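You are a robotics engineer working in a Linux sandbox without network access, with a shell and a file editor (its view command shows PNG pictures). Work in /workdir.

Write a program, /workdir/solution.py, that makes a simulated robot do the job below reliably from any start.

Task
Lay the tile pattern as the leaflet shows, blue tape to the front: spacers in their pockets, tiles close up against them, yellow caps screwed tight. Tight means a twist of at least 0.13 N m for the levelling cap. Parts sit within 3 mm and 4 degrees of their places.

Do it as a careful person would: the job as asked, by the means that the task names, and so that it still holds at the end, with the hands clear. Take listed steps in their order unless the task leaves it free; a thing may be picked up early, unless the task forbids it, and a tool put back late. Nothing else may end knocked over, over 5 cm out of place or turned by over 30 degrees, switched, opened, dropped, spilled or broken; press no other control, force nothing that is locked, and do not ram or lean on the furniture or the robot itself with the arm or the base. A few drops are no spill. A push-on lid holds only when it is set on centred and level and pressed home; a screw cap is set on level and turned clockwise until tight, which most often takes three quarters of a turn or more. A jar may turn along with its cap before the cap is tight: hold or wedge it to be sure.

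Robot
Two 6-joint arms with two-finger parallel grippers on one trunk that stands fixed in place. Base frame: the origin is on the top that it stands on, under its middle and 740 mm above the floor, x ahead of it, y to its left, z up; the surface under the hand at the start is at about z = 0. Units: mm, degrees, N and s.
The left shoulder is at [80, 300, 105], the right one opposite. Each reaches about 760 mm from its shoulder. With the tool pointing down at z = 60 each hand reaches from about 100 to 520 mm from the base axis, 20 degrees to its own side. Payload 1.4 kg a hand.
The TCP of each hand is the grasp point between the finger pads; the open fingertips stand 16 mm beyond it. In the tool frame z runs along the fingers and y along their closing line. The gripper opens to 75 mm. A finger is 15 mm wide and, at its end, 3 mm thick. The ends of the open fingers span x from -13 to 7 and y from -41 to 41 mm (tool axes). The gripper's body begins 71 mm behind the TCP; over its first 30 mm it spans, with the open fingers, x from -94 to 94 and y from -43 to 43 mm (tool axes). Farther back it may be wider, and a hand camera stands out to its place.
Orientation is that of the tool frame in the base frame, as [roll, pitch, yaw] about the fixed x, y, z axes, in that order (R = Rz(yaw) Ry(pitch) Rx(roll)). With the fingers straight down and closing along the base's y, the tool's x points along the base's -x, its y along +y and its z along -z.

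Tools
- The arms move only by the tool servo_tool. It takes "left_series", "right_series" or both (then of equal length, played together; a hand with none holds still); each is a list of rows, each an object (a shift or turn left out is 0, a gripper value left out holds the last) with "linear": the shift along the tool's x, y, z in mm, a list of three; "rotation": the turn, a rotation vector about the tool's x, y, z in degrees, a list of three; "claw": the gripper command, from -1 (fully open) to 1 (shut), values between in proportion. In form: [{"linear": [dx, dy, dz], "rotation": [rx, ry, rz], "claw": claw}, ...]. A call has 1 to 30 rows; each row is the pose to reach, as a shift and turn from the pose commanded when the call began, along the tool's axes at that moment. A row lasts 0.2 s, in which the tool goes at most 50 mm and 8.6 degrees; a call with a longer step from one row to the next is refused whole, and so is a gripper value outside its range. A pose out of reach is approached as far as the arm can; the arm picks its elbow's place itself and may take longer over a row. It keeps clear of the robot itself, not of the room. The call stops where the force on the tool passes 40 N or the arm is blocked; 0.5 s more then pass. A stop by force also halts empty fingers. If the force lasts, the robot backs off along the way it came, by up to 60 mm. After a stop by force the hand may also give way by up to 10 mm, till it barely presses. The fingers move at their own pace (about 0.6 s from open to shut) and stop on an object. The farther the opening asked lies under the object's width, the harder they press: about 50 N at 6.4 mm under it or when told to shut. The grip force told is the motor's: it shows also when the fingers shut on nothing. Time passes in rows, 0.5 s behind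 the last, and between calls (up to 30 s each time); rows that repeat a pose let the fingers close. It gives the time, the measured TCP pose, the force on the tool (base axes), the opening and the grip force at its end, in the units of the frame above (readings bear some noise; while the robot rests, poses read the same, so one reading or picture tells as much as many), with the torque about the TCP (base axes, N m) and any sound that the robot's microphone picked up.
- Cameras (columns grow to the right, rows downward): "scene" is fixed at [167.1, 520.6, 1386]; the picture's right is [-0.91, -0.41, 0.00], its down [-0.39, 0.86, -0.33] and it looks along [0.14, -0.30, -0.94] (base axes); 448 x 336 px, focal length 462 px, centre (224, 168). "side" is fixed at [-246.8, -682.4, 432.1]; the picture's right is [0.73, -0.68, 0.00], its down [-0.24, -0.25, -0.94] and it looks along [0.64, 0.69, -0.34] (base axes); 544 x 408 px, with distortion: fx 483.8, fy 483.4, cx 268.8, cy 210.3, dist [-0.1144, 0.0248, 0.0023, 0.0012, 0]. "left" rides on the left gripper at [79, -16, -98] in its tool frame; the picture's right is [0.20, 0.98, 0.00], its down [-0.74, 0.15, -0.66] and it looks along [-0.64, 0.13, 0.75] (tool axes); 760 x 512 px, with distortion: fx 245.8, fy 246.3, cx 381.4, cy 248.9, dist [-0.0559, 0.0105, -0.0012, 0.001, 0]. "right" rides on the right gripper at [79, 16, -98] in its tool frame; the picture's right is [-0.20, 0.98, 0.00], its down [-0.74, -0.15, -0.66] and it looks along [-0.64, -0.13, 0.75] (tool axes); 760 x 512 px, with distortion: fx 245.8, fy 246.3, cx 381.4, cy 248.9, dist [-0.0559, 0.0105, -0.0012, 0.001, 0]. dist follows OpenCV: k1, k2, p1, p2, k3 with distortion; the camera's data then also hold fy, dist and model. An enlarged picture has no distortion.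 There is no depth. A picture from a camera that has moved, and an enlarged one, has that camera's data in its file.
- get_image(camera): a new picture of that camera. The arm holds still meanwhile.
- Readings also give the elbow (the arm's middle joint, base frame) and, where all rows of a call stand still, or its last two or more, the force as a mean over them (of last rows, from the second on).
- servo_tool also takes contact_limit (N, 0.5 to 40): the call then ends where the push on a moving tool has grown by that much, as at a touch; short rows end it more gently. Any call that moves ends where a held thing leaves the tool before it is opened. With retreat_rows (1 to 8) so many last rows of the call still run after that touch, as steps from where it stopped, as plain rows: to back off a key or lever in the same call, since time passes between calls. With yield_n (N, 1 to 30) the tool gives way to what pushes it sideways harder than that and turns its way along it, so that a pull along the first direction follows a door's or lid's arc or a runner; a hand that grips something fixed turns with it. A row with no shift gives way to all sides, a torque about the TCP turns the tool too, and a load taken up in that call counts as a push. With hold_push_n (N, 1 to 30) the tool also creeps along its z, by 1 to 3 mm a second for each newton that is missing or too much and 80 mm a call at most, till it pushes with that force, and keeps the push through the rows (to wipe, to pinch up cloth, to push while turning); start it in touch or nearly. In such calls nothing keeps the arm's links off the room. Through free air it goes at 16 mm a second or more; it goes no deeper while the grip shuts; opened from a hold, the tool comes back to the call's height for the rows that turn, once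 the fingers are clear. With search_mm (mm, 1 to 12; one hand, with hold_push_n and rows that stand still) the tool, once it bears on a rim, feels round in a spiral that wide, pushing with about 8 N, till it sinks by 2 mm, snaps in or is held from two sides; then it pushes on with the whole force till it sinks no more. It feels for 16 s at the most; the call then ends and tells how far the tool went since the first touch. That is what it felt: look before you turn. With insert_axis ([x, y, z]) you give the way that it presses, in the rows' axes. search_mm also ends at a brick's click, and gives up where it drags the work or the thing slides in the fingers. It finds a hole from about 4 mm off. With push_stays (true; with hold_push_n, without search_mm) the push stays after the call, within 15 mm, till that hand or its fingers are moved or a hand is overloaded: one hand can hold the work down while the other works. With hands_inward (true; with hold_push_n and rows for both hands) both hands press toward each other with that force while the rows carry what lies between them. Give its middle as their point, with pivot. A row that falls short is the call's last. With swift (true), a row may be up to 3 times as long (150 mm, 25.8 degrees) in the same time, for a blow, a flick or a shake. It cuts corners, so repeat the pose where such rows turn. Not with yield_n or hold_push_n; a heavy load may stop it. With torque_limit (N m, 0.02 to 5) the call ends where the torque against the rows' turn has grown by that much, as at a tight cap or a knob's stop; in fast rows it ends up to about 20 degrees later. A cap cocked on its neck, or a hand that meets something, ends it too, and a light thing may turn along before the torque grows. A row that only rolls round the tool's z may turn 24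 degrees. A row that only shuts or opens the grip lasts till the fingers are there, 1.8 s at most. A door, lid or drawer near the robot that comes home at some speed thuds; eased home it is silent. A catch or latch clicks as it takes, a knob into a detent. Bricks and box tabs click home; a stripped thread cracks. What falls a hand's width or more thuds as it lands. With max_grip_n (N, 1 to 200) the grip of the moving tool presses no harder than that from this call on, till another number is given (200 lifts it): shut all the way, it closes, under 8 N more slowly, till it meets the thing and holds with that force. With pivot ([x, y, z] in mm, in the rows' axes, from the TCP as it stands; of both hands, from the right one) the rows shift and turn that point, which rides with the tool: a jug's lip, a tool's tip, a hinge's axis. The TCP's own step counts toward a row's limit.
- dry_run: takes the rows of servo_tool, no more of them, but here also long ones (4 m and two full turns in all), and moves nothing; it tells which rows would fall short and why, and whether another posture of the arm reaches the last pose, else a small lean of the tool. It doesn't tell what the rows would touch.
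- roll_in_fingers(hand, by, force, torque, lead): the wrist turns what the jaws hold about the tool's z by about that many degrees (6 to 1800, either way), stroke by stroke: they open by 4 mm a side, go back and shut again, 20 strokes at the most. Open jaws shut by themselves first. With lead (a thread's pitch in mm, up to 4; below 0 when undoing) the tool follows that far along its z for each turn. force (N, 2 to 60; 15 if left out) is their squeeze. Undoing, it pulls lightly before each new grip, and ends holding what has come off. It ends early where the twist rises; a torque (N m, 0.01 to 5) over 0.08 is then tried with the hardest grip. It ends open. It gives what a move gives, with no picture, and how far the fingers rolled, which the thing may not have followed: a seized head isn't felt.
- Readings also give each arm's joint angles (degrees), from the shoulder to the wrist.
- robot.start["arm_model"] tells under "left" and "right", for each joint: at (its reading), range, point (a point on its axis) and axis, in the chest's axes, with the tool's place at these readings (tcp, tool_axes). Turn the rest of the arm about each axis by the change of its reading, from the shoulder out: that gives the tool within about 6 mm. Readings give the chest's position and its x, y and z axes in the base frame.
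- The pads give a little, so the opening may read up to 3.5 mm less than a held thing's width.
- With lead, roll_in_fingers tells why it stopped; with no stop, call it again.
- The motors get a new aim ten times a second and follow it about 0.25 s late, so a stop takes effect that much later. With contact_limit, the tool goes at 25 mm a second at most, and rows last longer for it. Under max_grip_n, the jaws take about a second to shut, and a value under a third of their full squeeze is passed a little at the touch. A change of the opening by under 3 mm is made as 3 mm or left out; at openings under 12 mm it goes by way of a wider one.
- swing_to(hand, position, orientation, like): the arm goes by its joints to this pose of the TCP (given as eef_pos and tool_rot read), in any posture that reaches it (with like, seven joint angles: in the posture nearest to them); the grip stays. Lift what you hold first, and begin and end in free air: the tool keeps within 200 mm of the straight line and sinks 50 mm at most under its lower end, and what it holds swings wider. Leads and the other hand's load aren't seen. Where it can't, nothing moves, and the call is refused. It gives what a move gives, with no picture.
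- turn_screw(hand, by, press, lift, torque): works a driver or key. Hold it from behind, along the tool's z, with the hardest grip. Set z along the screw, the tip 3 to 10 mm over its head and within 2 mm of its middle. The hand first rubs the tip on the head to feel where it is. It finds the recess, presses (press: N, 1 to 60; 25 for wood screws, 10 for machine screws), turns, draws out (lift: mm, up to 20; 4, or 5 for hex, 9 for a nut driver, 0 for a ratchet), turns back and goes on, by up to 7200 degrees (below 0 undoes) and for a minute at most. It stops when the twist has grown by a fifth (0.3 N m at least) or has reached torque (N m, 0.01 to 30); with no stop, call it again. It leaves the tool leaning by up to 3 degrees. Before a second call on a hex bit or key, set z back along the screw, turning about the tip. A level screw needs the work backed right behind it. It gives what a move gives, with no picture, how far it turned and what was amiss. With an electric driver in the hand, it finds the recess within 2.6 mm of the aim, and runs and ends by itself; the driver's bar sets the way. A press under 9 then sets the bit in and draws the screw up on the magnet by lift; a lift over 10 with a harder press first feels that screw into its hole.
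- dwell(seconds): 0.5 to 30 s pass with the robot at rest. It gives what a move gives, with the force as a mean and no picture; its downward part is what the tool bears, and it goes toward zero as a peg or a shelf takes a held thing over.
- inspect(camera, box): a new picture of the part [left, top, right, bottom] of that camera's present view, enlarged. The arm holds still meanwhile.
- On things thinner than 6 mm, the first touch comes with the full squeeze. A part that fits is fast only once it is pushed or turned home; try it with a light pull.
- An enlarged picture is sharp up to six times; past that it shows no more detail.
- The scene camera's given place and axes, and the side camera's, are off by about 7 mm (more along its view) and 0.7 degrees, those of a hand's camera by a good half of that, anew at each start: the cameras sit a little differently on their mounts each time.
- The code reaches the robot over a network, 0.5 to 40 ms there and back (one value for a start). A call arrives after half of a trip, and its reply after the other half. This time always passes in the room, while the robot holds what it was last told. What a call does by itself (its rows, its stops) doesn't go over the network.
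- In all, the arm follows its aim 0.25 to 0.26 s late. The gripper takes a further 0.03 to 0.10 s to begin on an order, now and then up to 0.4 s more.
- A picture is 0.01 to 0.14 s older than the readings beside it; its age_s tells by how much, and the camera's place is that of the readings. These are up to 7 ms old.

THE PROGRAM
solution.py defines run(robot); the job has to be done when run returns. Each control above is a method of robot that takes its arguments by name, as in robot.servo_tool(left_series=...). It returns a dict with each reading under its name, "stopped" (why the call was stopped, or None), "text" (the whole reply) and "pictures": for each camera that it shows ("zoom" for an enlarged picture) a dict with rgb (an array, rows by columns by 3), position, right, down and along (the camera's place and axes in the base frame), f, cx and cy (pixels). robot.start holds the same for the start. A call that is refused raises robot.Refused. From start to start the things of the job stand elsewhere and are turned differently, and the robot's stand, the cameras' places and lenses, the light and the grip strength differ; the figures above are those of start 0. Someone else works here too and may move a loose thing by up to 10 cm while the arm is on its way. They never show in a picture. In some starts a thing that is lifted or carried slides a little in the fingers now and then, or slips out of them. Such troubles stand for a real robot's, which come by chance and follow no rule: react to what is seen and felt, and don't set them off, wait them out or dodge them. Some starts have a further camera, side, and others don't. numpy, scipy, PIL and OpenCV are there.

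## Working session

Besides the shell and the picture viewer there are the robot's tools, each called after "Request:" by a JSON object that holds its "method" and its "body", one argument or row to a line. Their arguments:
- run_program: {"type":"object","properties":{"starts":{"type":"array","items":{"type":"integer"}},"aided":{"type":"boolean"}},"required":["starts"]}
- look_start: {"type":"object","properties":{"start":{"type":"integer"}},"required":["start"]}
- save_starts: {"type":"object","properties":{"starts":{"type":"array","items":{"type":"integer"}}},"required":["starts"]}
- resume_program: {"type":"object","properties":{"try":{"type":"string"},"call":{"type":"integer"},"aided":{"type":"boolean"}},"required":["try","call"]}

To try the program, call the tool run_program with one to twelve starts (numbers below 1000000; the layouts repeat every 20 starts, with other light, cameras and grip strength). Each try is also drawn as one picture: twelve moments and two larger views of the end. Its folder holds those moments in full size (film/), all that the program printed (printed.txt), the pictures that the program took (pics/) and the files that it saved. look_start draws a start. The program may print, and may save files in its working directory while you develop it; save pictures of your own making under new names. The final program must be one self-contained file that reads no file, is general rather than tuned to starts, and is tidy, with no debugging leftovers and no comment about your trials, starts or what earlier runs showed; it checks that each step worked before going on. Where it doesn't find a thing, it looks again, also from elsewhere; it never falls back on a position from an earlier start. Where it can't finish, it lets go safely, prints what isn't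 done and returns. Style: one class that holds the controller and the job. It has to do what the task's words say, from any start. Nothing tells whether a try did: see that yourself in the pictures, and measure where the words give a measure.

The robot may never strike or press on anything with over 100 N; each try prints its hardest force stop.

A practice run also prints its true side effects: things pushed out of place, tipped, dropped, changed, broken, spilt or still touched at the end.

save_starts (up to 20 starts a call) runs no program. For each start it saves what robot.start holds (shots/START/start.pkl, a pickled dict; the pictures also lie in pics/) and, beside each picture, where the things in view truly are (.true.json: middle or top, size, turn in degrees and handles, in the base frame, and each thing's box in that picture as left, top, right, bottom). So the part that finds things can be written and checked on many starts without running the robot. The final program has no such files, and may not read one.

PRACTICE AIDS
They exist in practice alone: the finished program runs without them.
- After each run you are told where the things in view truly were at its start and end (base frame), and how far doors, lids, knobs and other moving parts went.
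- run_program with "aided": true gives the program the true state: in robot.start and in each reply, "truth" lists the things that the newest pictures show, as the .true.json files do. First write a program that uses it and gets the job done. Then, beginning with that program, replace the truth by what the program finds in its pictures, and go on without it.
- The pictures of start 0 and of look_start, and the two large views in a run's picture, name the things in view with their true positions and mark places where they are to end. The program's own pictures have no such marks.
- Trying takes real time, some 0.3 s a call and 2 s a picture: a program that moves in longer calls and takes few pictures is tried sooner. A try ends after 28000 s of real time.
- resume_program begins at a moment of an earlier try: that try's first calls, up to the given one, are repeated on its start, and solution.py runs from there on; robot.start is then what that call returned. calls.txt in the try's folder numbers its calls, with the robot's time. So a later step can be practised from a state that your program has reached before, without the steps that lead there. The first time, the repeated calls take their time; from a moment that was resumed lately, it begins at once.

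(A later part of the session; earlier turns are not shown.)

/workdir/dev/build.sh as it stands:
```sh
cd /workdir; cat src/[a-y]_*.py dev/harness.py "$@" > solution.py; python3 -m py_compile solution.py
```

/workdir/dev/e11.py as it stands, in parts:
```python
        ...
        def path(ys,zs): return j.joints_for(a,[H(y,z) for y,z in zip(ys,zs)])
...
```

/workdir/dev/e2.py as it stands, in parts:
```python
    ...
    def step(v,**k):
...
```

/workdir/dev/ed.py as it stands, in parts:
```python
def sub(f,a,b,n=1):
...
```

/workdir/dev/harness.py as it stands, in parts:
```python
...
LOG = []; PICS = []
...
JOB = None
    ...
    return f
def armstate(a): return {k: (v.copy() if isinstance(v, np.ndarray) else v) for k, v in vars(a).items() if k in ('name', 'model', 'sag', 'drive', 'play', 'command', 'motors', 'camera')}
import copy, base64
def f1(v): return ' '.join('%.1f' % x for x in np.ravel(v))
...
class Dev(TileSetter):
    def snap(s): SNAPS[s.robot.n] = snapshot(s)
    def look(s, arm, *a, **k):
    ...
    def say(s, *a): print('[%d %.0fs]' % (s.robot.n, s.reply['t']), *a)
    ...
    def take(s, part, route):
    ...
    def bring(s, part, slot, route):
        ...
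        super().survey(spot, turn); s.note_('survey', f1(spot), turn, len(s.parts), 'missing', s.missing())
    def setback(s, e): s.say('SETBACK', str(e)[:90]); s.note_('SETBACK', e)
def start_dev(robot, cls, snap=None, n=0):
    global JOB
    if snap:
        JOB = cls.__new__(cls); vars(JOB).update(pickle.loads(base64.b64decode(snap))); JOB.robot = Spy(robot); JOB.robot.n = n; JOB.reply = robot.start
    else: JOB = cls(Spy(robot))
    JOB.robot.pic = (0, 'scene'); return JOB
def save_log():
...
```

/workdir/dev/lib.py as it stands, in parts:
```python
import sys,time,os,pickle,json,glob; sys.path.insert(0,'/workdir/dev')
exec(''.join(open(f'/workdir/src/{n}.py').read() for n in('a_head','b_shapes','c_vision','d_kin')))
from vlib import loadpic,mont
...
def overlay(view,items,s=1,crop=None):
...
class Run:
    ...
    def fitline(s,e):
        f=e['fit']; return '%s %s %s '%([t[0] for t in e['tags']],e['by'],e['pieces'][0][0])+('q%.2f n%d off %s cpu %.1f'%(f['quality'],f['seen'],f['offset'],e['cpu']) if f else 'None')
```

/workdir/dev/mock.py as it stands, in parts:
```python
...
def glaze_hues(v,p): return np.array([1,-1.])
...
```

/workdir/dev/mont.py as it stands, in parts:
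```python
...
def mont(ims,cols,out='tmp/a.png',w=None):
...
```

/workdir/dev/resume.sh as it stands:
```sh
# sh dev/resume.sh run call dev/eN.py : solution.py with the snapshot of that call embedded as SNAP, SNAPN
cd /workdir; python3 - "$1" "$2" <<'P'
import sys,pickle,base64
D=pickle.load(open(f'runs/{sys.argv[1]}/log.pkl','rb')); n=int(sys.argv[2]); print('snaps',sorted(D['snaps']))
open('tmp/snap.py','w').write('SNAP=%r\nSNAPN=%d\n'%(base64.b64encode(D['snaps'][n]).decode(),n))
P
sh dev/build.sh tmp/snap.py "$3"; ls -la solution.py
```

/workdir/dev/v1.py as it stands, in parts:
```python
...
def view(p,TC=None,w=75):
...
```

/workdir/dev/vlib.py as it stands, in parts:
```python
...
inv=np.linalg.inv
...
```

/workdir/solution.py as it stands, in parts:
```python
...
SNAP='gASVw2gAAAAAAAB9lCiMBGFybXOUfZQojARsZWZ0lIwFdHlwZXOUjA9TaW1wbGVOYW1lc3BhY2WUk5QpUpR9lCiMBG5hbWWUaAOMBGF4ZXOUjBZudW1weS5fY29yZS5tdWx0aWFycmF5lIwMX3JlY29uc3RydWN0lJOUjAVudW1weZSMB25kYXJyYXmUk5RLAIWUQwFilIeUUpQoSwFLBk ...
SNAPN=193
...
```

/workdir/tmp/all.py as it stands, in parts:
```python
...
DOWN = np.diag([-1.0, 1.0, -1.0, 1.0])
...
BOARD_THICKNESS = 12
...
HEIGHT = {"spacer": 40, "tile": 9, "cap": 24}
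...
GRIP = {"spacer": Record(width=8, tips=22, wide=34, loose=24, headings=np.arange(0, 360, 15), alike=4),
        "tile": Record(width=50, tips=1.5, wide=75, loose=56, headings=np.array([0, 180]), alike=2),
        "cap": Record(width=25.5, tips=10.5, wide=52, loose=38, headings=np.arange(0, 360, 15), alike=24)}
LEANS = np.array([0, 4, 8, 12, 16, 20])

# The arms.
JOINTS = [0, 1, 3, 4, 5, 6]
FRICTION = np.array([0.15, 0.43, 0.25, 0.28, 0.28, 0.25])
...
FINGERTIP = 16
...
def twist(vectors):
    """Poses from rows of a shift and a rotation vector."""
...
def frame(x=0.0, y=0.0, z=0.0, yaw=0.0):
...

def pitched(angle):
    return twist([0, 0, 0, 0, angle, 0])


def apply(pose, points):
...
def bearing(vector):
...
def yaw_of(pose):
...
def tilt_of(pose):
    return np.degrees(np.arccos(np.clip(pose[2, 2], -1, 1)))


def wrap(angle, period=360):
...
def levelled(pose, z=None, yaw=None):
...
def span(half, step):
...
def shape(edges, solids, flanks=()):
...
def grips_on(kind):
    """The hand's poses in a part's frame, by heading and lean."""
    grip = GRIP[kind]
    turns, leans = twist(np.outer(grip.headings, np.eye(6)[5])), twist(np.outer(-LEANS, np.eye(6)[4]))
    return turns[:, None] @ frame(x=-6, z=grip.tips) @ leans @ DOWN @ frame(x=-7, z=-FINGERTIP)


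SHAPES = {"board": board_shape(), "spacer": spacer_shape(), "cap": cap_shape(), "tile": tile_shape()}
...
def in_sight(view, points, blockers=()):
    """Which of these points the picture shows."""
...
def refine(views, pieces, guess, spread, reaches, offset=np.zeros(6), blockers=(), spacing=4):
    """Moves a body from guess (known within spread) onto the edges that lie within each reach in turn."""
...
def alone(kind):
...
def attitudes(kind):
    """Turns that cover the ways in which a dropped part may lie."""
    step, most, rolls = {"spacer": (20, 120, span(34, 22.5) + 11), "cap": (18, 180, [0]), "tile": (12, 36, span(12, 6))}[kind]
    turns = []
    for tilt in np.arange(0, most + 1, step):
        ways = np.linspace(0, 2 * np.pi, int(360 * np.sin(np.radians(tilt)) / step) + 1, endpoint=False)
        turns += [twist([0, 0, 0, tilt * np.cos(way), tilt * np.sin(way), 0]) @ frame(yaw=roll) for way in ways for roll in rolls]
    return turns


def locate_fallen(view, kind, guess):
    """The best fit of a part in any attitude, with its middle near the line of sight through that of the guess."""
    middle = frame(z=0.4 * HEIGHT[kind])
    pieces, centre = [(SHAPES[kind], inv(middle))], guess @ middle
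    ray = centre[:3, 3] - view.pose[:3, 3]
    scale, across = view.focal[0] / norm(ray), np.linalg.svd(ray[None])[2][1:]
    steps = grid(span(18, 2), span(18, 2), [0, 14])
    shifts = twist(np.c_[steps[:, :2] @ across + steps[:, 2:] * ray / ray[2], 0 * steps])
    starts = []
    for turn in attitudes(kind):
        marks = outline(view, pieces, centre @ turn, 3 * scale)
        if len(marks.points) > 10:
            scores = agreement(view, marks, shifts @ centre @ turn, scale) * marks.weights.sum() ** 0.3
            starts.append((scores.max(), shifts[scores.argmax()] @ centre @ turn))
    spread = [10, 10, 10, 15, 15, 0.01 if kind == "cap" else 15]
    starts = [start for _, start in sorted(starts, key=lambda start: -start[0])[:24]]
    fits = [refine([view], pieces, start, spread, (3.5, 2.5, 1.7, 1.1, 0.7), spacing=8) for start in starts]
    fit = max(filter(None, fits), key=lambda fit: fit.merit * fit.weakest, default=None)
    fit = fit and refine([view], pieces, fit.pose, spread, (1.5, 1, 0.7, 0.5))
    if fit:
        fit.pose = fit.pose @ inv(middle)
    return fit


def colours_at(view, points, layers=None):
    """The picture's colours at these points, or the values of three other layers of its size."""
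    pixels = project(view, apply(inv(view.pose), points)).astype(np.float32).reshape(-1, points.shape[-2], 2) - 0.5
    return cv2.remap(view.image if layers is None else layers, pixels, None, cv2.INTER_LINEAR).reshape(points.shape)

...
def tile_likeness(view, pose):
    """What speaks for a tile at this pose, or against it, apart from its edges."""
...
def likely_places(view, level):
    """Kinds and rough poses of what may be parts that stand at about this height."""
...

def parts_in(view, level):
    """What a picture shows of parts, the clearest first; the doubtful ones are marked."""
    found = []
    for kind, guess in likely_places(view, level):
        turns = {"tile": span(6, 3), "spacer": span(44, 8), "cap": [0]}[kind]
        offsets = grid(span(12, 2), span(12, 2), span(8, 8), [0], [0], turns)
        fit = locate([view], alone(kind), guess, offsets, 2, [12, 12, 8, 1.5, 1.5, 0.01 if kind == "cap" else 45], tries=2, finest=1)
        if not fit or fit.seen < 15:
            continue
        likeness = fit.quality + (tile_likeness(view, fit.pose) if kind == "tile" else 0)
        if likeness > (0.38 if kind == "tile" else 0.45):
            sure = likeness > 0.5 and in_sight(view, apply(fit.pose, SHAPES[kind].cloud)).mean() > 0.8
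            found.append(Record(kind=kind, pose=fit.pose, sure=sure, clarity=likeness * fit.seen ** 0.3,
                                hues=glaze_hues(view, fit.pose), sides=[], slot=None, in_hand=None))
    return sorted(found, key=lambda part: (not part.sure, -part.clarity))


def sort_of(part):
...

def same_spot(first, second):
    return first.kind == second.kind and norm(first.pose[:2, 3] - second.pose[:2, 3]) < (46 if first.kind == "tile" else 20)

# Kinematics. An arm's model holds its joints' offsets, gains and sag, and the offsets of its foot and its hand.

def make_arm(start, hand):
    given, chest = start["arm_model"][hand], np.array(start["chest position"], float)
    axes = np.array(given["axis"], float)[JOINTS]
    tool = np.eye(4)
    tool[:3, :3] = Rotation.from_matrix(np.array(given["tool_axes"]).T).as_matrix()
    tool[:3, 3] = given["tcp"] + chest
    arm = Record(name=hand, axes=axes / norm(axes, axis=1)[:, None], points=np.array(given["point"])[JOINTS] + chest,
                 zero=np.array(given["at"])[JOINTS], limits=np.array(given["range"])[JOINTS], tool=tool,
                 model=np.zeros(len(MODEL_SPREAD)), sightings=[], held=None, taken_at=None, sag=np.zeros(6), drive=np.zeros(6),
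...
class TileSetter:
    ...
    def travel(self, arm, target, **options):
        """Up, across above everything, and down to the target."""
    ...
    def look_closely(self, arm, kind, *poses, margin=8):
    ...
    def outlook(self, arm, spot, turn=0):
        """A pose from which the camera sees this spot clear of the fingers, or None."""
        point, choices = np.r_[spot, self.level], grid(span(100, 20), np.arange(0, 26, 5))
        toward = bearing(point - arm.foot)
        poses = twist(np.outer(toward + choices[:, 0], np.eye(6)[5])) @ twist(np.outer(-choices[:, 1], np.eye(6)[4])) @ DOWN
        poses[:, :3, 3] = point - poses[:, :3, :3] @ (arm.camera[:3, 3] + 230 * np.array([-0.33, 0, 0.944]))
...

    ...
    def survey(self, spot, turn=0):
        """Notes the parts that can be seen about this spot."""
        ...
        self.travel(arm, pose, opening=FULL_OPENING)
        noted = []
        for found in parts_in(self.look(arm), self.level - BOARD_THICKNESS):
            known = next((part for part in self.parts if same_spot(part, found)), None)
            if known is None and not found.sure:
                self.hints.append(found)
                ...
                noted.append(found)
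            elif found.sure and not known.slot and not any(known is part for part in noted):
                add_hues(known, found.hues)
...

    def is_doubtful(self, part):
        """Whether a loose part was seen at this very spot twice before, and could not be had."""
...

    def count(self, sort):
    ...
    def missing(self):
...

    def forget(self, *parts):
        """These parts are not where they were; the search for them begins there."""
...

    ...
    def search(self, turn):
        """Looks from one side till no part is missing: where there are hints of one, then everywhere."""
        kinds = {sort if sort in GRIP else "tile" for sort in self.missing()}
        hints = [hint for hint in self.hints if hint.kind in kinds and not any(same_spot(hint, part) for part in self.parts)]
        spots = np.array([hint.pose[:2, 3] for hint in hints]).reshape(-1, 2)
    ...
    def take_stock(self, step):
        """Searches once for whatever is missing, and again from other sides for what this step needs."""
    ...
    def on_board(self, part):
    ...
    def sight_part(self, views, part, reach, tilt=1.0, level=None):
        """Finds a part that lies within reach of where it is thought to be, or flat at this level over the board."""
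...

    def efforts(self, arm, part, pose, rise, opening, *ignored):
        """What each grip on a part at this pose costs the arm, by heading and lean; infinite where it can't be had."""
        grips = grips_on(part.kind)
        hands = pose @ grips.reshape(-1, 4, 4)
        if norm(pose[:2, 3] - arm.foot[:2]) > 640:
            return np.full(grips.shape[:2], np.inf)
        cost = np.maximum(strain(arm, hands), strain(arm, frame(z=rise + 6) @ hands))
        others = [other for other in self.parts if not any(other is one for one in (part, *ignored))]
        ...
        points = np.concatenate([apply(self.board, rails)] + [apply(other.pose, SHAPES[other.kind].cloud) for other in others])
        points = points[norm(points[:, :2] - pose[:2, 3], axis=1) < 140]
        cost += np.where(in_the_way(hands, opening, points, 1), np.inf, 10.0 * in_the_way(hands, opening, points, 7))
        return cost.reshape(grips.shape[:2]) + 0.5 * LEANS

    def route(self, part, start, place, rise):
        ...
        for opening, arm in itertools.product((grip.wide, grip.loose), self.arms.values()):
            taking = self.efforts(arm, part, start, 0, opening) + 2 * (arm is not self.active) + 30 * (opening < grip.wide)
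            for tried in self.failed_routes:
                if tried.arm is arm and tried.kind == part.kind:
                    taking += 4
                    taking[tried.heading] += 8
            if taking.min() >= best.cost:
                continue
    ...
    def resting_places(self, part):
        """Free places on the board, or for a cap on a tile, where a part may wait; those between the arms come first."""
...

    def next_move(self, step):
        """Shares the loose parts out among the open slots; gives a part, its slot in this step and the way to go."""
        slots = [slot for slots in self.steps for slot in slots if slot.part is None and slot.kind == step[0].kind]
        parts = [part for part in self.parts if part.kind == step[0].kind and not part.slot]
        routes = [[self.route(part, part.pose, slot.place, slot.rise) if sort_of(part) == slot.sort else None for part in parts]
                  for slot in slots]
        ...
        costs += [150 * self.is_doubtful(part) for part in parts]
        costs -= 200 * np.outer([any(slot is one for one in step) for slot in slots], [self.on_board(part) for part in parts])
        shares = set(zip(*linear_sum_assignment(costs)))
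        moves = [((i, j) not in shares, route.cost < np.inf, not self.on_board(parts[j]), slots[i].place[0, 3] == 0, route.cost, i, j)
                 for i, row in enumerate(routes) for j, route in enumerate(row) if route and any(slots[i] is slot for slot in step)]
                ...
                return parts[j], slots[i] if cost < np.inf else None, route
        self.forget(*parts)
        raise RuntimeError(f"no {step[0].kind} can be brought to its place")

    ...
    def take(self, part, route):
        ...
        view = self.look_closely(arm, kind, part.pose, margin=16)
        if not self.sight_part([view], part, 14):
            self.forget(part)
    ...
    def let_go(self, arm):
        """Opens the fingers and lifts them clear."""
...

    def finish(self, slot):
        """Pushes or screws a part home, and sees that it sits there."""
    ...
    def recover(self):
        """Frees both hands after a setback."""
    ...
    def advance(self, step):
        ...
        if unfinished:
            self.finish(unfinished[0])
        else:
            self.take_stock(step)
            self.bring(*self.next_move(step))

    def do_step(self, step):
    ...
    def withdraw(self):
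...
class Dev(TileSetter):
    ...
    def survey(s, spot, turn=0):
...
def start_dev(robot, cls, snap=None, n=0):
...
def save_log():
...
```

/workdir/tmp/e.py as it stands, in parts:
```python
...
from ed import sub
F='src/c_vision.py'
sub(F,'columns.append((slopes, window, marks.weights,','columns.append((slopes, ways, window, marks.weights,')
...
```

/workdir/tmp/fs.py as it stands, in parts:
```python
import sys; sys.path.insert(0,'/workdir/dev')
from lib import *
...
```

```bash
cd /workdir; cat dev/ed.py; cat > tmp/p1.py <<'E'
import sys; sys.path.insert(0,'/workdir/dev')
from ed import sub
sub('a_head','''def pitched(angle):
    return twist([0, 0, 0, 0, angle, 0])
''','''def pitched(angles):
    return twist(np.multiply.outer(angles, np.eye(6)[4]))


def yawed(angles):
    return twist(np.multiply.outer(angles, np.eye(6)[5]))
''')
sub('a_head','np.clip(pose[2, 2], -1, 1)','np.clip(pose[..., 2, 2], -1, 1)')
sub('a_head','''LEANS = np.array([0, 4, 8, 12, 16, 20])
''','''LEANS = np.array([0, 4, 8, 12, 16, 20])
# A fallen part is gripped across its waist: how far up its axis that is, and how far the tips reach past the axis.
WAIST = {"spacer": Record(height=26, depth=4), "cap": Record(height=20, depth=8)}
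''')
sub('b_shapes','''    turns, leans = twist(np.outer(grip.headings, np.eye(6)[5])), twist(np.outer(-LEANS, np.eye(6)[4]))
    return turns[:, None] @ frame(x=-6, z=grip.tips) @ leans @ DOWN @ frame(x=-7, z=-FINGERTIP)
''','''    return yawed(grip.headings)[:, None] @ frame(x=-6, z=grip.tips) @ pitched(-LEANS) @ DOWN @ frame(x=-7, z=-FINGERTIP)


def grips_across(kind, leans):
    """The hand's poses about the waist of a part that has fallen toward x, by heading and lean toward x."""
    return pitched(leans) @ yawed([[0], [180]]) @ DOWN @ frame(z=WAIST[kind].depth - FINGERTIP)
''')
sub('f_look','twist(np.outer(toward + choices[:, 0], np.eye(6)[5])) @ twist(np.outer(-choices[:, 1], np.eye(6)[4])) @ DOWN','yawed(toward + choices[:, 0]) @ pitched(-choices[:, 1]) @ DOWN')
sub('c_vision','"cap": (18, 180, [0]), "tile": (12, 36, span(12, 6))}','"cap": (18, 110, [0]), "tile": (12, 48, span(12, 6))}')
sub('c_vision','''    fit = fit and refine([view], pieces, fit.pose, spread, (1.5, 1, 0.7, 0.5))
    if fit:
        fit.pose = fit.pose @ inv(middle)
    return fit
''','''    fit = fit and refine([view], pieces, fit.pose, spread, (1.5, 1, 0.7, 0.5))
    if not fit:
        return None
    pose = fit.pose @ inv(middle)
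    whole = in_sight(view, apply(pose, SHAPES[kind].cloud)).mean() > 0.9
    likely = kind != "tile" or fit.quality + tile_likeness(view, pose) > 0.45
    if whole and likely and fit.weakest > 0.4 and fit.seen > 150:
        return pose if tilt_of(pose) > 5 else levelled(pose)
    return None
''')
sub('c_vision','"""The best fit of a part in any attitude, with its middle near the line of sight through that of the guess."""','"""The pose of a part in any attitude whose middle is near the line of sight through that of the guess, or None."""')
sub('c_vision','''            found.append(Record(kind=kind, pose=fit.pose, sure=sure, clarity=likeness * fit.seen ** 0.3,
                                hues=glaze_hues(view, fit.pose), sides=[], slot=None, in_hand=None))
''','''            found.append(seen_part(view, kind, fit.pose, sure, likeness * fit.seen ** 0.3))
''')
sub('c_vision','''def parts_in(view, level):''','''def seen_part(view, kind, pose, sure, clarity, stray=False):
    return Record(kind=kind, pose=pose, sure=sure, clarity=clarity, stray=stray, hues=glaze_hues(view, pose), sides=[],
                  slot=None, in_hand=None)


def parts_in(view, level):''')
sub('c_vision','''def same_spot(first, second):
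    return first.kind == second.kind and norm(first.pose[:2, 3] - second.pose[:2, 3]) < (46 if first.kind == "tile" else 20)
''','''def same_spot(first, second):
    return first.kind == second.kind and norm(first.pose[:2, 3] - second.pose[:2, 3]) < (46 if first.kind == "tile" else 20)


def lies_at(part, kind, pose):
    """Whether a thing of this kind at this pose is that part, rather than one that lies on it or beside it."""
    aligned = kind != "tile" or abs(wrap(yaw_of(pose) - yaw_of(part.pose), 180)) < 10
    return part.kind == kind and aligned and norm(pose[:2, 3] - part.pose[:2, 3]) < 18


def has_fallen(part):
    return part.kind in WAIST and tilt_of(part.pose) > 20
''')
sub('f_look','''        noted = []
        for found in parts_in(self.look(arm), self.level - BOARD_THICKNESS):
            known = next((part for part in self.parts if same_spot(part, found)), None)
''','''        view, noted = self.look(arm), []
        if self.letdowns:
            self.note_strays(arm, view, spot)
        for found in parts_in(view, self.level - BOARD_THICKNESS):
            near = [part for part in self.parts if same_spot(part, found)]
            known = min(near, key=lambda part: norm(part.pose[:2, 3] - found.pose[:2, 3]), default=None)
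''')
sub('f_look','''            elif found.sure and not known.slot and not any''','''            elif found.sure and not known.slot and not known.stray and not any''')
sub('f_look','''    def is_doubtful(self, part):''','''    def note_strays(self, arm, view, spot):
        """Takes enlarged looks at what may be a lost part; that may have fallen over, or lie on something."""
        over_board = (np.abs(apply(inv(self.board), np.r_[spot, 0]))[:2] < [168, 115]).all()
        looks = []
        for kind, guess in likely_places(view, self.level if over_board else self.level - BOARD_THICKNESS):
            if kind in self.missing_kinds() and looks.count(kind) < 4 and not any(lies_at(part, kind, guess) for part in self.parts):
                looks.append(kind)
                zoom = self.look_closely(arm, kind, guess, margin=25)
                pose = locate_fallen(zoom, kind, guess)
                if pose is not None and not any(lies_at(part, kind, pose) for part in self.parts):
                    self.parts.append(seen_part(zoom, kind, pose, True, 0, stray=True))

    def is_doubtful(self, part):''')
sub('f_look','''    def forget(self, *parts):''','''    def missing_kinds(self):
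        return {sort if sort in GRIP else "tile" for sort in self.missing()}

    def forget(self, *parts):''')
sub('f_look','''kinds = {sort if sort in GRIP else "tile" for sort in self.missing()}
        hints''','''kinds = self.missing_kinds()
        hints''')
sub('g_plan','''    def efforts(self, arm, part, pose, rise, opening, *ignored):
        """What each grip on a part at this pose costs the arm, by heading and lean; infinite where it can't be had."""
        grips = grips_on(part.kind)
        hands = pose @ grips.reshape(-1, 4, 4)
        if norm(pose[:2, 3] - arm.foot[:2]) > 640:
            return np.full(grips.shape[:2], np.inf)
''','''    def efforts(self, arm, part, pose, rise, opening, *ignored, grips=None):
        """What each grip on a part at this pose costs the arm, by heading and lean; infinite where it can't be had."""
        grips = grips_on(part.kind) if grips is None else grips
        hands = pose @ grips.reshape(-1, 4, 4)
        if norm(pose[:2, 3] - arm.foot[:2]) > 640:
            return np.full(grips.shape[:-2], np.inf)
''')
sub('g_plan','''        points = points[norm(points[:, :2] - pose[:2, 3], axis=1) < 140]
''','''        ground = (hands @ [0, 0, FINGERTIP, 1])[:, 2].min() + 1.5
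        points = points[(norm(points[:, :2] - pose[:2, 3], axis=1) < 170) & (points[:, 2] > ground)]
''')
sub('g_plan','''        return cost.reshape(grips.shape[:2]) + 0.5 * LEANS
''','''        return cost.reshape(grips.shape[:-2]) + 0.5 * tilt_of(grips @ DOWN)

    def reluctance(self, arm, kind, headings):
        """What speaks against each heading of a grip by this arm, after those that have just failed."""
        tried = [route.heading for route in self.failed_routes if route.arm is arm and route.kind == kind]
        return 2 * (arm is not self.active) + 4 * len(tried) + 8 * np.array([[tried.count(heading)] for heading in range(headings)])
''')
sub('g_plan','''            taking = self.efforts(arm, part, start, 0, opening) + 2 * (arm is not self.active) + 30 * (opening < grip.wide)
            for tried in self.failed_routes:
                if tried.arm is arm and tried.kind == part.kind:
                    taking += 4
                    taking[tried.heading] += 8
''','''            taking = self.efforts(arm, part, start, 0, opening) + 30 * (opening < grip.wide)
            taking += self.reluctance(arm, part.kind, len(taking))
''')
sub('g_plan','''    def next_move(self, step):''','''    def righting(self, part):
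        """The cheapest way to grip a fallen part and to let it go over a resting place, upright enough to land on its foot."""
        grip, leans, best = GRIP[part.kind], np.arange(0, 49, 8), Record(cost=np.inf)
        waist = frame(*apply(part.pose, [0, 0, WAIST[part.kind].height]), bearing(part.pose[:3, 2]))
        turns = yawed(np.arange(0, 360, 15))[:, None, None]
        grips, drops = grips_across(part.kind, leans[:5]), turns @ grips_across(part.kind, -leans)
        tilt_left = np.abs(tilt_of(part.pose) - leans[:5, None] - leans)
        for opening, arm in itertools.product((grip.wide, grip.loose), self.arms.values()):
            taking = self.efforts(arm, part, waist, 0, opening, grips=grips) + 30 * (opening < grip.wide)
            taking += self.reluctance(arm, part.kind, len(taking))
            for place in self.resting_places(part)[:6] if taking.min() < best.cost else []:
                spot = self.board @ place @ frame(z=38)
                setting = self.efforts(arm, part, spot, 0, grip.loose, grips=drops) + 8 * (spot @ turns)[..., 0, 0]
                costs = taking[..., None] + setting[:, :, None] + 2 * tilt_left
                turn, heading, lean, tip = np.unravel_index(costs.argmin(), costs.shape)
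                if costs.min() < best.cost:
                    best = Record(cost=costs.min(), arm=arm, kind=part.kind, heading=heading, opening=opening,
                                  grip=inv(part.pose) @ waist @ grips[heading, lean], release=spot @ drops[turn, heading, tip])
        return best

    def next_move(self, step):''')
sub('g_plan','''if part.kind == step[0].kind and not part.slot]
        routes''','''if part.kind == step[0].kind and not part.slot and not has_fallen(part)]
        urgent = [part.stray or self.on_board(part) for part in parts]
        routes''')
sub('g_plan','[self.on_board(part) for part in parts])','urgent)')
sub('g_plan','not self.on_board(parts[j]), slots','not urgent[j], slots')
sub('g_plan','''        self.forget(*parts)
''','''        self.forget(*[part for part in self.parts if part.kind == step[0].kind and not part.slot])
''')
sub('h_work','''        if not self.sight_part([view], part, 14):''','''        if not self.sight_part([view], part, *((9, 4) if tilt_of(part.pose) > 5 else (14, 1))):''')
sub('h_work','''    def finish(self, slot):''','''    def stand_up(self, part, route):
        """Turns a fallen part upright in the air and lets it go just over a resting place, where it is then looked for."""
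        self.failed_routes.append(route)
        self.take(part, route)
        self.travel(route.arm, route.release)
        self.let_go(route.arm)
        self.forget(part)

    def finish(self, slot):''')
sub('h_work','''            self.finish(unfinished[0])
        else:
            self.take_stock(step)
            self.bring(*self.next_move(step))
''','''            return self.finish(unfinished[0])
        self.take_stock(step)
        for part in filter(has_fallen, self.parts):
            route = self.righting(part)
            if route.cost < np.inf:
                return self.stand_up(part, route)
        return self.bring(*self.next_move(step))
''')
E
python3 tmp/p1.py && python3 - <<'E'
import re
p='/workdir/dev/harness.py'; s=open(p).read()
s=s.replace('''    def setback(s, e):''','''    def stand_up(s, part, route):
        s.snap(); s.say('stand up', part.kind, f1(part.pose[:3, 3]), 'tilt %.0f dir %.0f' % (tilt_of(part.pose), bearing(part.pose[:3, 2])), route.arm.name, 'h', route.heading, 'cost %.0f lean %.0f, %.0f left %.0f' % (route.cost, tilt_of(part.pose @ route.grip @ DOWN), tilt_of(route.release @ DOWN), tilt_of(route.release @ inv(route.grip))), 'at', f1(route.release[:3, 3]))
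        super().stand_up(part, route)
    def note_strays(s, arm, view, spot):
        n, c = len(s.parts), s.robot.n; super().note_strays(arm, view, spot); LOG.append(dict(kind='truth', tag=view.tag, truth=s.robot.last.get('truth')))
        if len(s.parts) > n: s.say('strays after %d zooms' % (s.robot.n - c), *['| %s %s yaw %.0f tilt %.0f' % (sort_of(p), f1(p.pose[:3, 3]), yaw_of(p.pose), tilt_of(p.pose)) for p in s.parts[n:]])
    def setback(s, e):''')
s=s.replace('''def armstate(a)''','''_fallen = locate_fallen
def locate_fallen(view, kind, guess):
    t = time.process_time(); p = _fallen(view, kind, guess); LOG.append(dict(kind='cand', tag=view.tag, what=kind, pose=guess, got=p, cpu=time.process_time() - t)); return p
def armstate(a)''')
s=s.replace('''JOB.reply = robot.start
    else''','''JOB.reply = robot.start
    else''').replace('''    JOB.robot.pic = (0, 'scene')''','''    for p in JOB.parts + JOB.hints: p.stray = getattr(p, 'stray', False); p.sides = getattr(p, 'sides', [])
    JOB.letdowns = getattr(JOB, 'letdowns', [])
    JOB.robot.pic = (0, 'scene')''')
open(p,'w').write(s)
E
cat > tmp/rt.py <<'E'
for p in j.parts: print(sort_of(p),f1(p.pose[:3,3]),end=' | ')
print()
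for kind,d,x,y in (('spacer',0,285,-152),('spacer',100,285,-152),('cap',200,337,-336),('spacer',10,480,-150)):
    p=Record(kind=kind,pose=frame(x,y,28,d)@pitched(107),stray=True,slot=None,in_hand=None,hues=np.zeros(2),sides=[],clarity=0); j.parts.append(p); t=time.process_time(); r=j.righting(p); print('%.1f'%(time.process_time()-t))
    if r.cost<np.inf:
        try: j.stand_up(p,r)
        except RuntimeError as e: print(e); j.parts=[q for q in j.parts if q is not p]
E
python3 dev/mock.py 021_start5 189 'exec(open("tmp/rt.py").read())'; python3 dev/mock.py 019_start101 64 'for s in j.steps: j.do_step(s)'
```

```text
def sub(f,a,b,n=1):
    f='/workdir/'+f; s=open(f).read()
    if s.count(a)!=n: print('!! NOT APPLIED',f,s.count(a),a[:80]); return
    open(f,'w').write(s.replace(a,b))
green 472.8 296.6 18.8 | cream 470.8 426.5 24.5 | red 366.6 427.8 22.9 | red 366.6 297.9 20.6 | red 263.8 426.3 23.8 | green 265.1 296.3 18.1 | cream 478.4 -212.4 20.7 | cream 372.9 -215.2 21.2 | green 268.7 -217.0 21.8 | cap 353.9 -55.1 25.9 | spacer 406.9 -289.1 17.4 | spacer 266.1 -284.5 17.2 | 
end t 0 calls 189 cpu 0
end t 680 calls 567 cpu 10Traceback (most recent call last):
  File "/workdir/tmp/p1.py", line 3, in <module>
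    sub('a_head','''def pitched(angle):
    ~~~^^^^^^^^^^^^^^^^^^^^^^^^^^^^^^^^
        return twist([0, 0, 0, 0, angle, 0])
        ^^^^^^^^^^^^^^^^^^^^^^^^^^^^^^^^^^^^
    ...<5 lines>...
        return twist(np.multiply.outer(angles, np.eye(6)[5]))
        ^^^^^^^^^^^^^^^^^^^^^^^^^^^^^^^^^^^^^^^^^^^^^^^^^^^^^
    ''')
    ^^^^
  File "/workdir/dev/ed.py", line 2, in sub
    f='/workdir/'+f; s=open(f).read()
                       ~~~~^^^
FileNotFoundError: [Errno 2] No such file or directory: '/workdir/a_head'
Traceback (most recent call last):
  File "/workdir/dev/mock.py", line 52, in <module>
    try: exec(sys.argv[3])
         ~~~~^^^^^^^^^^^^^
  File "<string>", line 1, in <module>
  File "<string>", line 4, in <module>
AttributeError: 'Dev' object has no attribute 'righting'. Did you mean: 'tighten'?
```

```bash
cd /workdir; sed -i 's|^from ed import sub|import ed\ndef sub(f,a,b): ed.sub("src/"+f+".py",a,b)|' tmp/p1.py; python3 tmp/p1.py && python3 - <<'E'
import re
p='/workdir/dev/harness.py'; s=open(p).read()
s=s.replace('''    def setback(s, e):''','''    def stand_up(s, part, route):
        s.snap(); s.say('stand up', part.kind, f1(part.pose[:3, 3]), 'tilt %.0f dir %.0f' % (tilt_of(part.pose), bearing(part.pose[:3, 2])), route.arm.name, 'h', route.heading, 'cost %.0f lean %.0f, %.0f left %.0f' % (route.cost, tilt_of(part.pose @ route.grip @ DOWN), tilt_of(route.release @ DOWN), tilt_of(route.release @ inv(route.grip))), 'at', f1(route.release[:3, 3]))
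        super().stand_up(part, route)
    def note_strays(s, arm, view, spot):
        n, c = len(s.parts), s.robot.n; super().note_strays(arm, view, spot); LOG.append(dict(kind='truth', tag=view.tag, truth=s.robot.last.get('truth')))
        if len(s.parts) > n: s.say('strays after %d zooms' % (s.robot.n - c), *['| %s %s yaw %.0f tilt %.0f' % (sort_of(p), f1(p.pose[:3, 3]), yaw_of(p.pose), tilt_of(p.pose)) for p in s.parts[n:]])
    def setback(s, e):''')
s=s.replace('''def armstate(a)''','''_fallen = locate_fallen
def locate_fallen(view, kind, guess):
    t = time.process_time(); p = _fallen(view, kind, guess); LOG.append(dict(kind='cand', tag=view.tag, what=kind, pose=guess, got=p, cpu=time.process_time() - t)); return p
def armstate(a)''')
s=s.replace('''    JOB.robot.pic = (0, 'scene')''','''    for p in JOB.parts + JOB.hints: p.stray = getattr(p, 'stray', False); p.sides = getattr(p, 'sides', [])
    JOB.letdowns = getattr(JOB, 'letdowns', [])
    JOB.robot.pic = (0, 'scene')''')
open(p,'w').write(s)
E
python3 dev/mock.py 021_start5 189 'exec(open("tmp/rt.py").read())'; python3 dev/mock.py 019_start101 64 'for s in j.steps: j.do_step(s)'
```

```text
green 472.8 296.6 18.8 | cream 470.8 426.5 24.5 | red 366.6 427.8 22.9 | red 366.6 297.9 20.6 | red 263.8 426.3 23.8 | green 265.1 296.3 18.1 | cream 478.4 -212.4 20.7 | cream 372.9 -215.2 21.2 | green 268.7 -217.0 21.8 | cap 353.9 -55.1 25.9 | spacer 406.9 -289.1 17.4 | spacer 266.1 -284.5 17.2 | 
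0.8
[189 0s] stand up spacer 285.0 -152.0 28.0 tilt 107 dir 0 right h 0 cost 152 lean 16, 48 left 43 at 297.0 -23.3 72.7
the fingers missed the spacer
0.0
0.0
0.0
end t 5 calls 193 cpu 1
end t 680 calls 567 cpu 9
```

```bash
cd /workdir; cat > dev/e12.py <<'E'
class D2(Dev):
    def resting_places(s, part):
        k = part.kind; part.kind = 'spacer'
        try: return super().resting_places(part)
        finally: part.kind = k
def run(robot):
    j=start_dev(robot,D2,SNAP,SNAPN); j.letdowns=[np.zeros(2)]; j.hints=[]; j.parts=[p for p in j.parts if p.kind=='tile']
    try:
        for spot in ((330,-120),(330,-300),(450,-280),(450,-120),(230,-330)): j.survey(np.array(spot,float))
        j.say('missing',j.missing())
        for _ in range(8):
            try:
                j.recover(); j.failed_routes=j.failed_routes[-2:]
                R=[(j.righting(p),p) for p in j.parts if has_fallen(p)]; j.say('costs',[round(min(r.cost,999)) for r,p in R]); R=[x for x in R if x[0].cost<np.inf]
                if not R: break
                r,p=R[0]
                try: j.stand_up(p,r); j.failed_routes=[]
                except RuntimeError as e: j.setback(e); j.recover()
                j.survey(p.pose[:2,3])
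            except RuntimeError as e: j.setback(e)
        j.withdraw(); j.say('end',[(p.kind,f1(p.pose[:3,3]),round(tilt_of(p.pose))) for p in j.parts if p.kind!='tile'])
    except Exception: print(traceback.format_exc()[-900:])
    finally: save_log()
E
sh dev/resume.sh 021_start5 189 dev/e12.py
```

```text
snaps [64, 72, 80, 90, 98, 106, 114, 122, 130, 138, 146, 157, 165, 173, 181, 189]
-rw-r--r-- 1 agent agent 129894 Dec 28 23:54 solution.py
```

Request:
{"method": "resume_program", "body": {
  "try": "021_start5",
  "call": 189
}}

```text
start 5: the program ran to its end; ended at 496 s after 71 calls; force stops 0; side effects: none; picture: runs/026_start5/film.png
truly, at the start (base frame, mm): backer board middle [370.0, 40.0, 23.0], turned -90.0 degrees; glazed tile middle [370.0, 425.0, 23.0], turned -90.0 degrees; glazed tile middle [265.0, 295.0, 23.0], turned -90.0 degrees; glazed tile middle [370.0, -215.0, 23.0], turned -90.0 degrees; glazed tile middle [475.0, 295.0, 23.0], turned -90.0 degrees; glazed tile middle [475.0, -215.0, 23.0], turned -90.0 degrees; glazed tile middle [265.0, 425.0, 23.0], turned -90.0 degrees; glazed tile middle [265.0, -215.0, 23.0], turned -90.0 degrees; glazed tile middle [370.0, 295.0, 23.0], turned -90.0 degrees; glazed tile middle [475.0, 425.0, 23.0], turned -90.0 degrees; levelling spacer middle [250.0, -310.0, 32.0], turned -90.0 degrees; levelling spacer middle [330.0, -310.0, 32.0], turned -90.0 degrees; levelling spacer middle [410.0, -310.0, 32.0], turned -90.0 degrees; levelling spacer middle [490.0, -310.0, 32.0], turned -90.0 degrees; levelling cap middle [235.0, -391.0, 24.0], turned -148.0 degrees; levelling cap middle [330.0, -372.0, 24.0], turned -90.0 degrees
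truly, at the end (base frame, mm): backer board middle [370.0, 40.0, 23.0], turned -90.0 degrees; glazed tile middle [370.0, 425.0, 23.0], turned -90.0 degrees; glazed tile middle [265.0, 295.0, 23.0], turned -90.0 degrees; glazed tile middle [370.0, -215.0, 23.0], turned -90.0 degrees; glazed tile middle [475.0, 295.0, 23.0], turned -90.0 degrees; glazed tile middle [475.0, -215.0, 23.0], turned -90.0 degrees; glazed tile middle [265.0, 425.0, 23.0], turned -90.0 degrees; glazed tile middle [265.0, -215.0, 23.0], turned -90.0 degrees; glazed tile middle [370.0, 295.0, 23.0], turned -90.0 degrees; glazed tile middle [475.0, 425.0, 23.0], turned -90.0 degrees; levelling spacer middle [262.0, -284.0, 32.0], turned -100.0 degrees; levelling spacer middle [271.0, -150.0, 21.0], turned -97.0 degrees; levelling spacer middle [406.0, -291.0, 32.0], turned -95.0 degrees; levelling spacer middle [548.0, -313.0, 15.0], turned -104.0 degrees; levelling cap middle [298.0, 86.0, 37.0], turned 108.0 degrees; levelling cap middle [337.0, -95.0, 39.0], turned 140.0 degrees
[199 363s] strays after 8 zooms | cap 393.2 -137.7 27.2 yaw 3 tilt 43 | cap 345.2 -86.5 44.6 yaw -44 tilt 104
[209 375s] strays after 8 zooms | cap 339.5 -344.8 34.1 yaw 8 tilt 105 | spacer 266.4 -284.4 16.1 yaw -9 tilt 0
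[227 417s] missing ['spacer']
[227 417s] costs [18, 999, 84]
[227 417s] stand up cap 393.2 -137.7 27.2 tilt 43 dir -83 right h 1 cost 18 lean 32, 8 left 3 at 291.8 -17.0 72.6
[241 448s] strays after 5 zooms | cap 291.9 -16.4 27.2 yaw -0 tilt 0
[241 448s] costs [999, 84]
[241 448s] stand up cap 339.5 -344.8 34.1 tilt 105 dir 98 right h 0 cost 84 lean 32, 48 left 25 at 294.3 88.8 70.0
[258 482s] strays after 7 zooms | cap 299.3 83.8 27.4 yaw 0 tilt 0
[258 482s] costs [999]
[260 496s] end [('cap', '345.2 -86.5 44.6', 104), ('spacer', '408.5 -288.8 17.6', 0), ('spacer', '266.4 -284.4 16.1', 0), ('cap', '353.9 -54.4 26.6', 1), ('cap', '291.9 -16.4 27.2', 0), ('cap', '299.3 83.8 27.4', 0)]
```

```bash
cd /workdir; cat > dev/lf4.py <<'E'
# python3 dev/lf4.py RUN kind a b : zooms of the stray search with accepted fits
import sys; sys.path.insert(0,'/workdir/dev')
from lib import *
r=Run(sys.argv[1]); kind=sys.argv[2]; a,b=int(sys.argv[3]),int(sys.argv[4]); ims=[]
C=[e for e in r.log if e['kind']=='cand' and e['what']==kind and a<=e['tag'][0]<=b]
for e in C:
    v=r.view(e['tag']); P=e['got']; im=overlay(v,[(alone(kind),P)] if P is not None else [])
    im=cv2.resize(im,(304,205),interpolation=cv2.INTER_AREA); cv2.putText(im,'%d %.0f %.0f %s'%(e['tag'][0],*e['pose'][:2,3],'' if P is None else 't%.0f'%tilt_of(P)),(3,14),0,.5,(255,0,0),2); ims.append(im)
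print(len(C),'cpu %.1f'%np.mean([e['cpu'] for e in C])); mont(ims,5,w=304)
E
python3 dev/lf4.py 026_start5 spacer 0 230
```

```text
20 cpu 2.0
```

View /workdir/tmp/a.png

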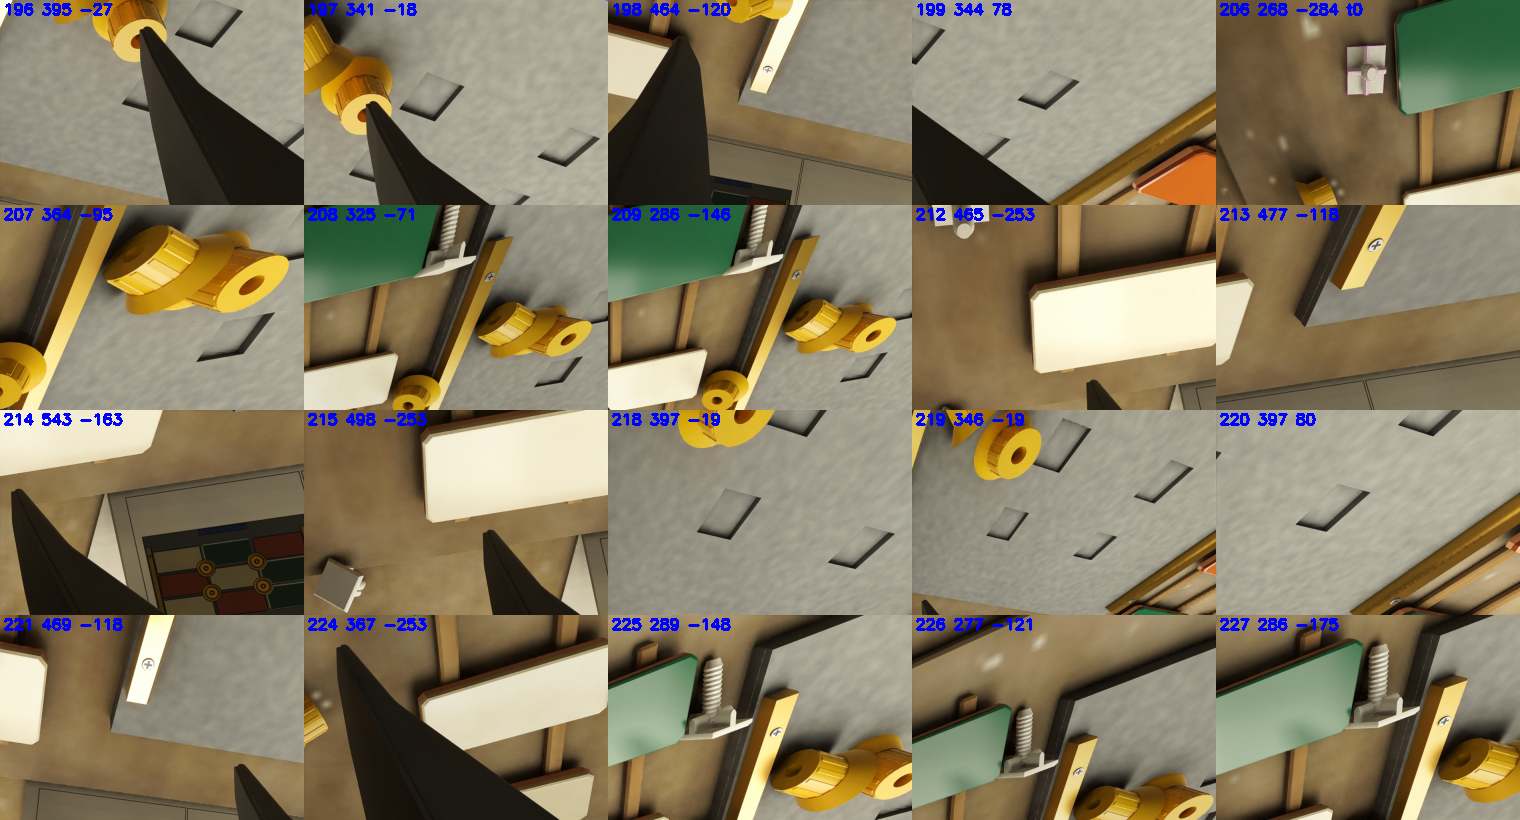

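```bash
cd /workdir; cat > dev/lf5.py <<'E'
# python3 dev/lf5.py RUN tags... : refit of stray zooms, raw features
import sys; sys.path.insert(0,'/workdir/dev')
import lib; from lib import *
r=Run(sys.argv[1]); ims=[]; last=[None]; _r=lib.refine
def rf(*a,**k): last[0]=_r(*a,**k); return last[0]
lib.refine=rf
for e in r.log:
    if e['kind']=='cand' and str(e['tag'][0]) in sys.argv[2:]:
        v=r.view(e['tag']); kind=e['what']; p=locate_fallen(v,kind,e['pose']); f=last[0]; P=f.pose@inv(frame(z=.4*HEIGHT[kind]))
        t='%d q%.2f w%.2f n%d t%.0f s%.2f %s'%(e['tag'][0],f.quality,f.weakest,f.seen,tilt_of(P),in_sight(v,apply(P,SHAPES[kind].cloud)).mean(),'OK' if p is not None else ''); print(t,P[:3,3],f.doubt[:3],'dist %.0f'%norm(P[:3,3]-v.pose[:3,3]), 'like %.2f'%tile_likeness(v,P) if kind=='tile' else '')
        im=overlay(v,[(alone(kind),P)]); cv2.putText(im,t,(3,24),0,.8,(255,0,0),2); ims.append(im)
mont(ims,3,w=500)
E
python3 dev/lf5.py 026_start5 209 225 226 227 215 206
```

```text
206 q0.76 w0.73 n263 t1 s1.00 OK [ 266.36 -284.45   16.06] [0.03 0.05 0.46] dist 228 
209 q0.57 w0.34 n301 t128 s1.00  [ 291.56 -133.75   39.37] [0.81 1.68 0.02] dist 267 
215 q0.50 w0.26 n128 t139 s1.00  [ 486.26 -250.14   31.23] [0.43 0.52 2.67] dist 249 
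225 q0.52 w0.34 n161 t122 s1.00  [ 264.22 -168.67   53.8 ] [0.11 0.37 1.05] dist 268 
226 q0.32 w0.28 n125 t124 s1.00  [ 270.09 -154.11   37.4 ] [0.33 0.38 1.86] dist 290 
227 q0.42 w0.37 n145 t131 s1.00  [ 270.6  -170.82   46.26] [0.25 0.2  1.63] dist 274 
```

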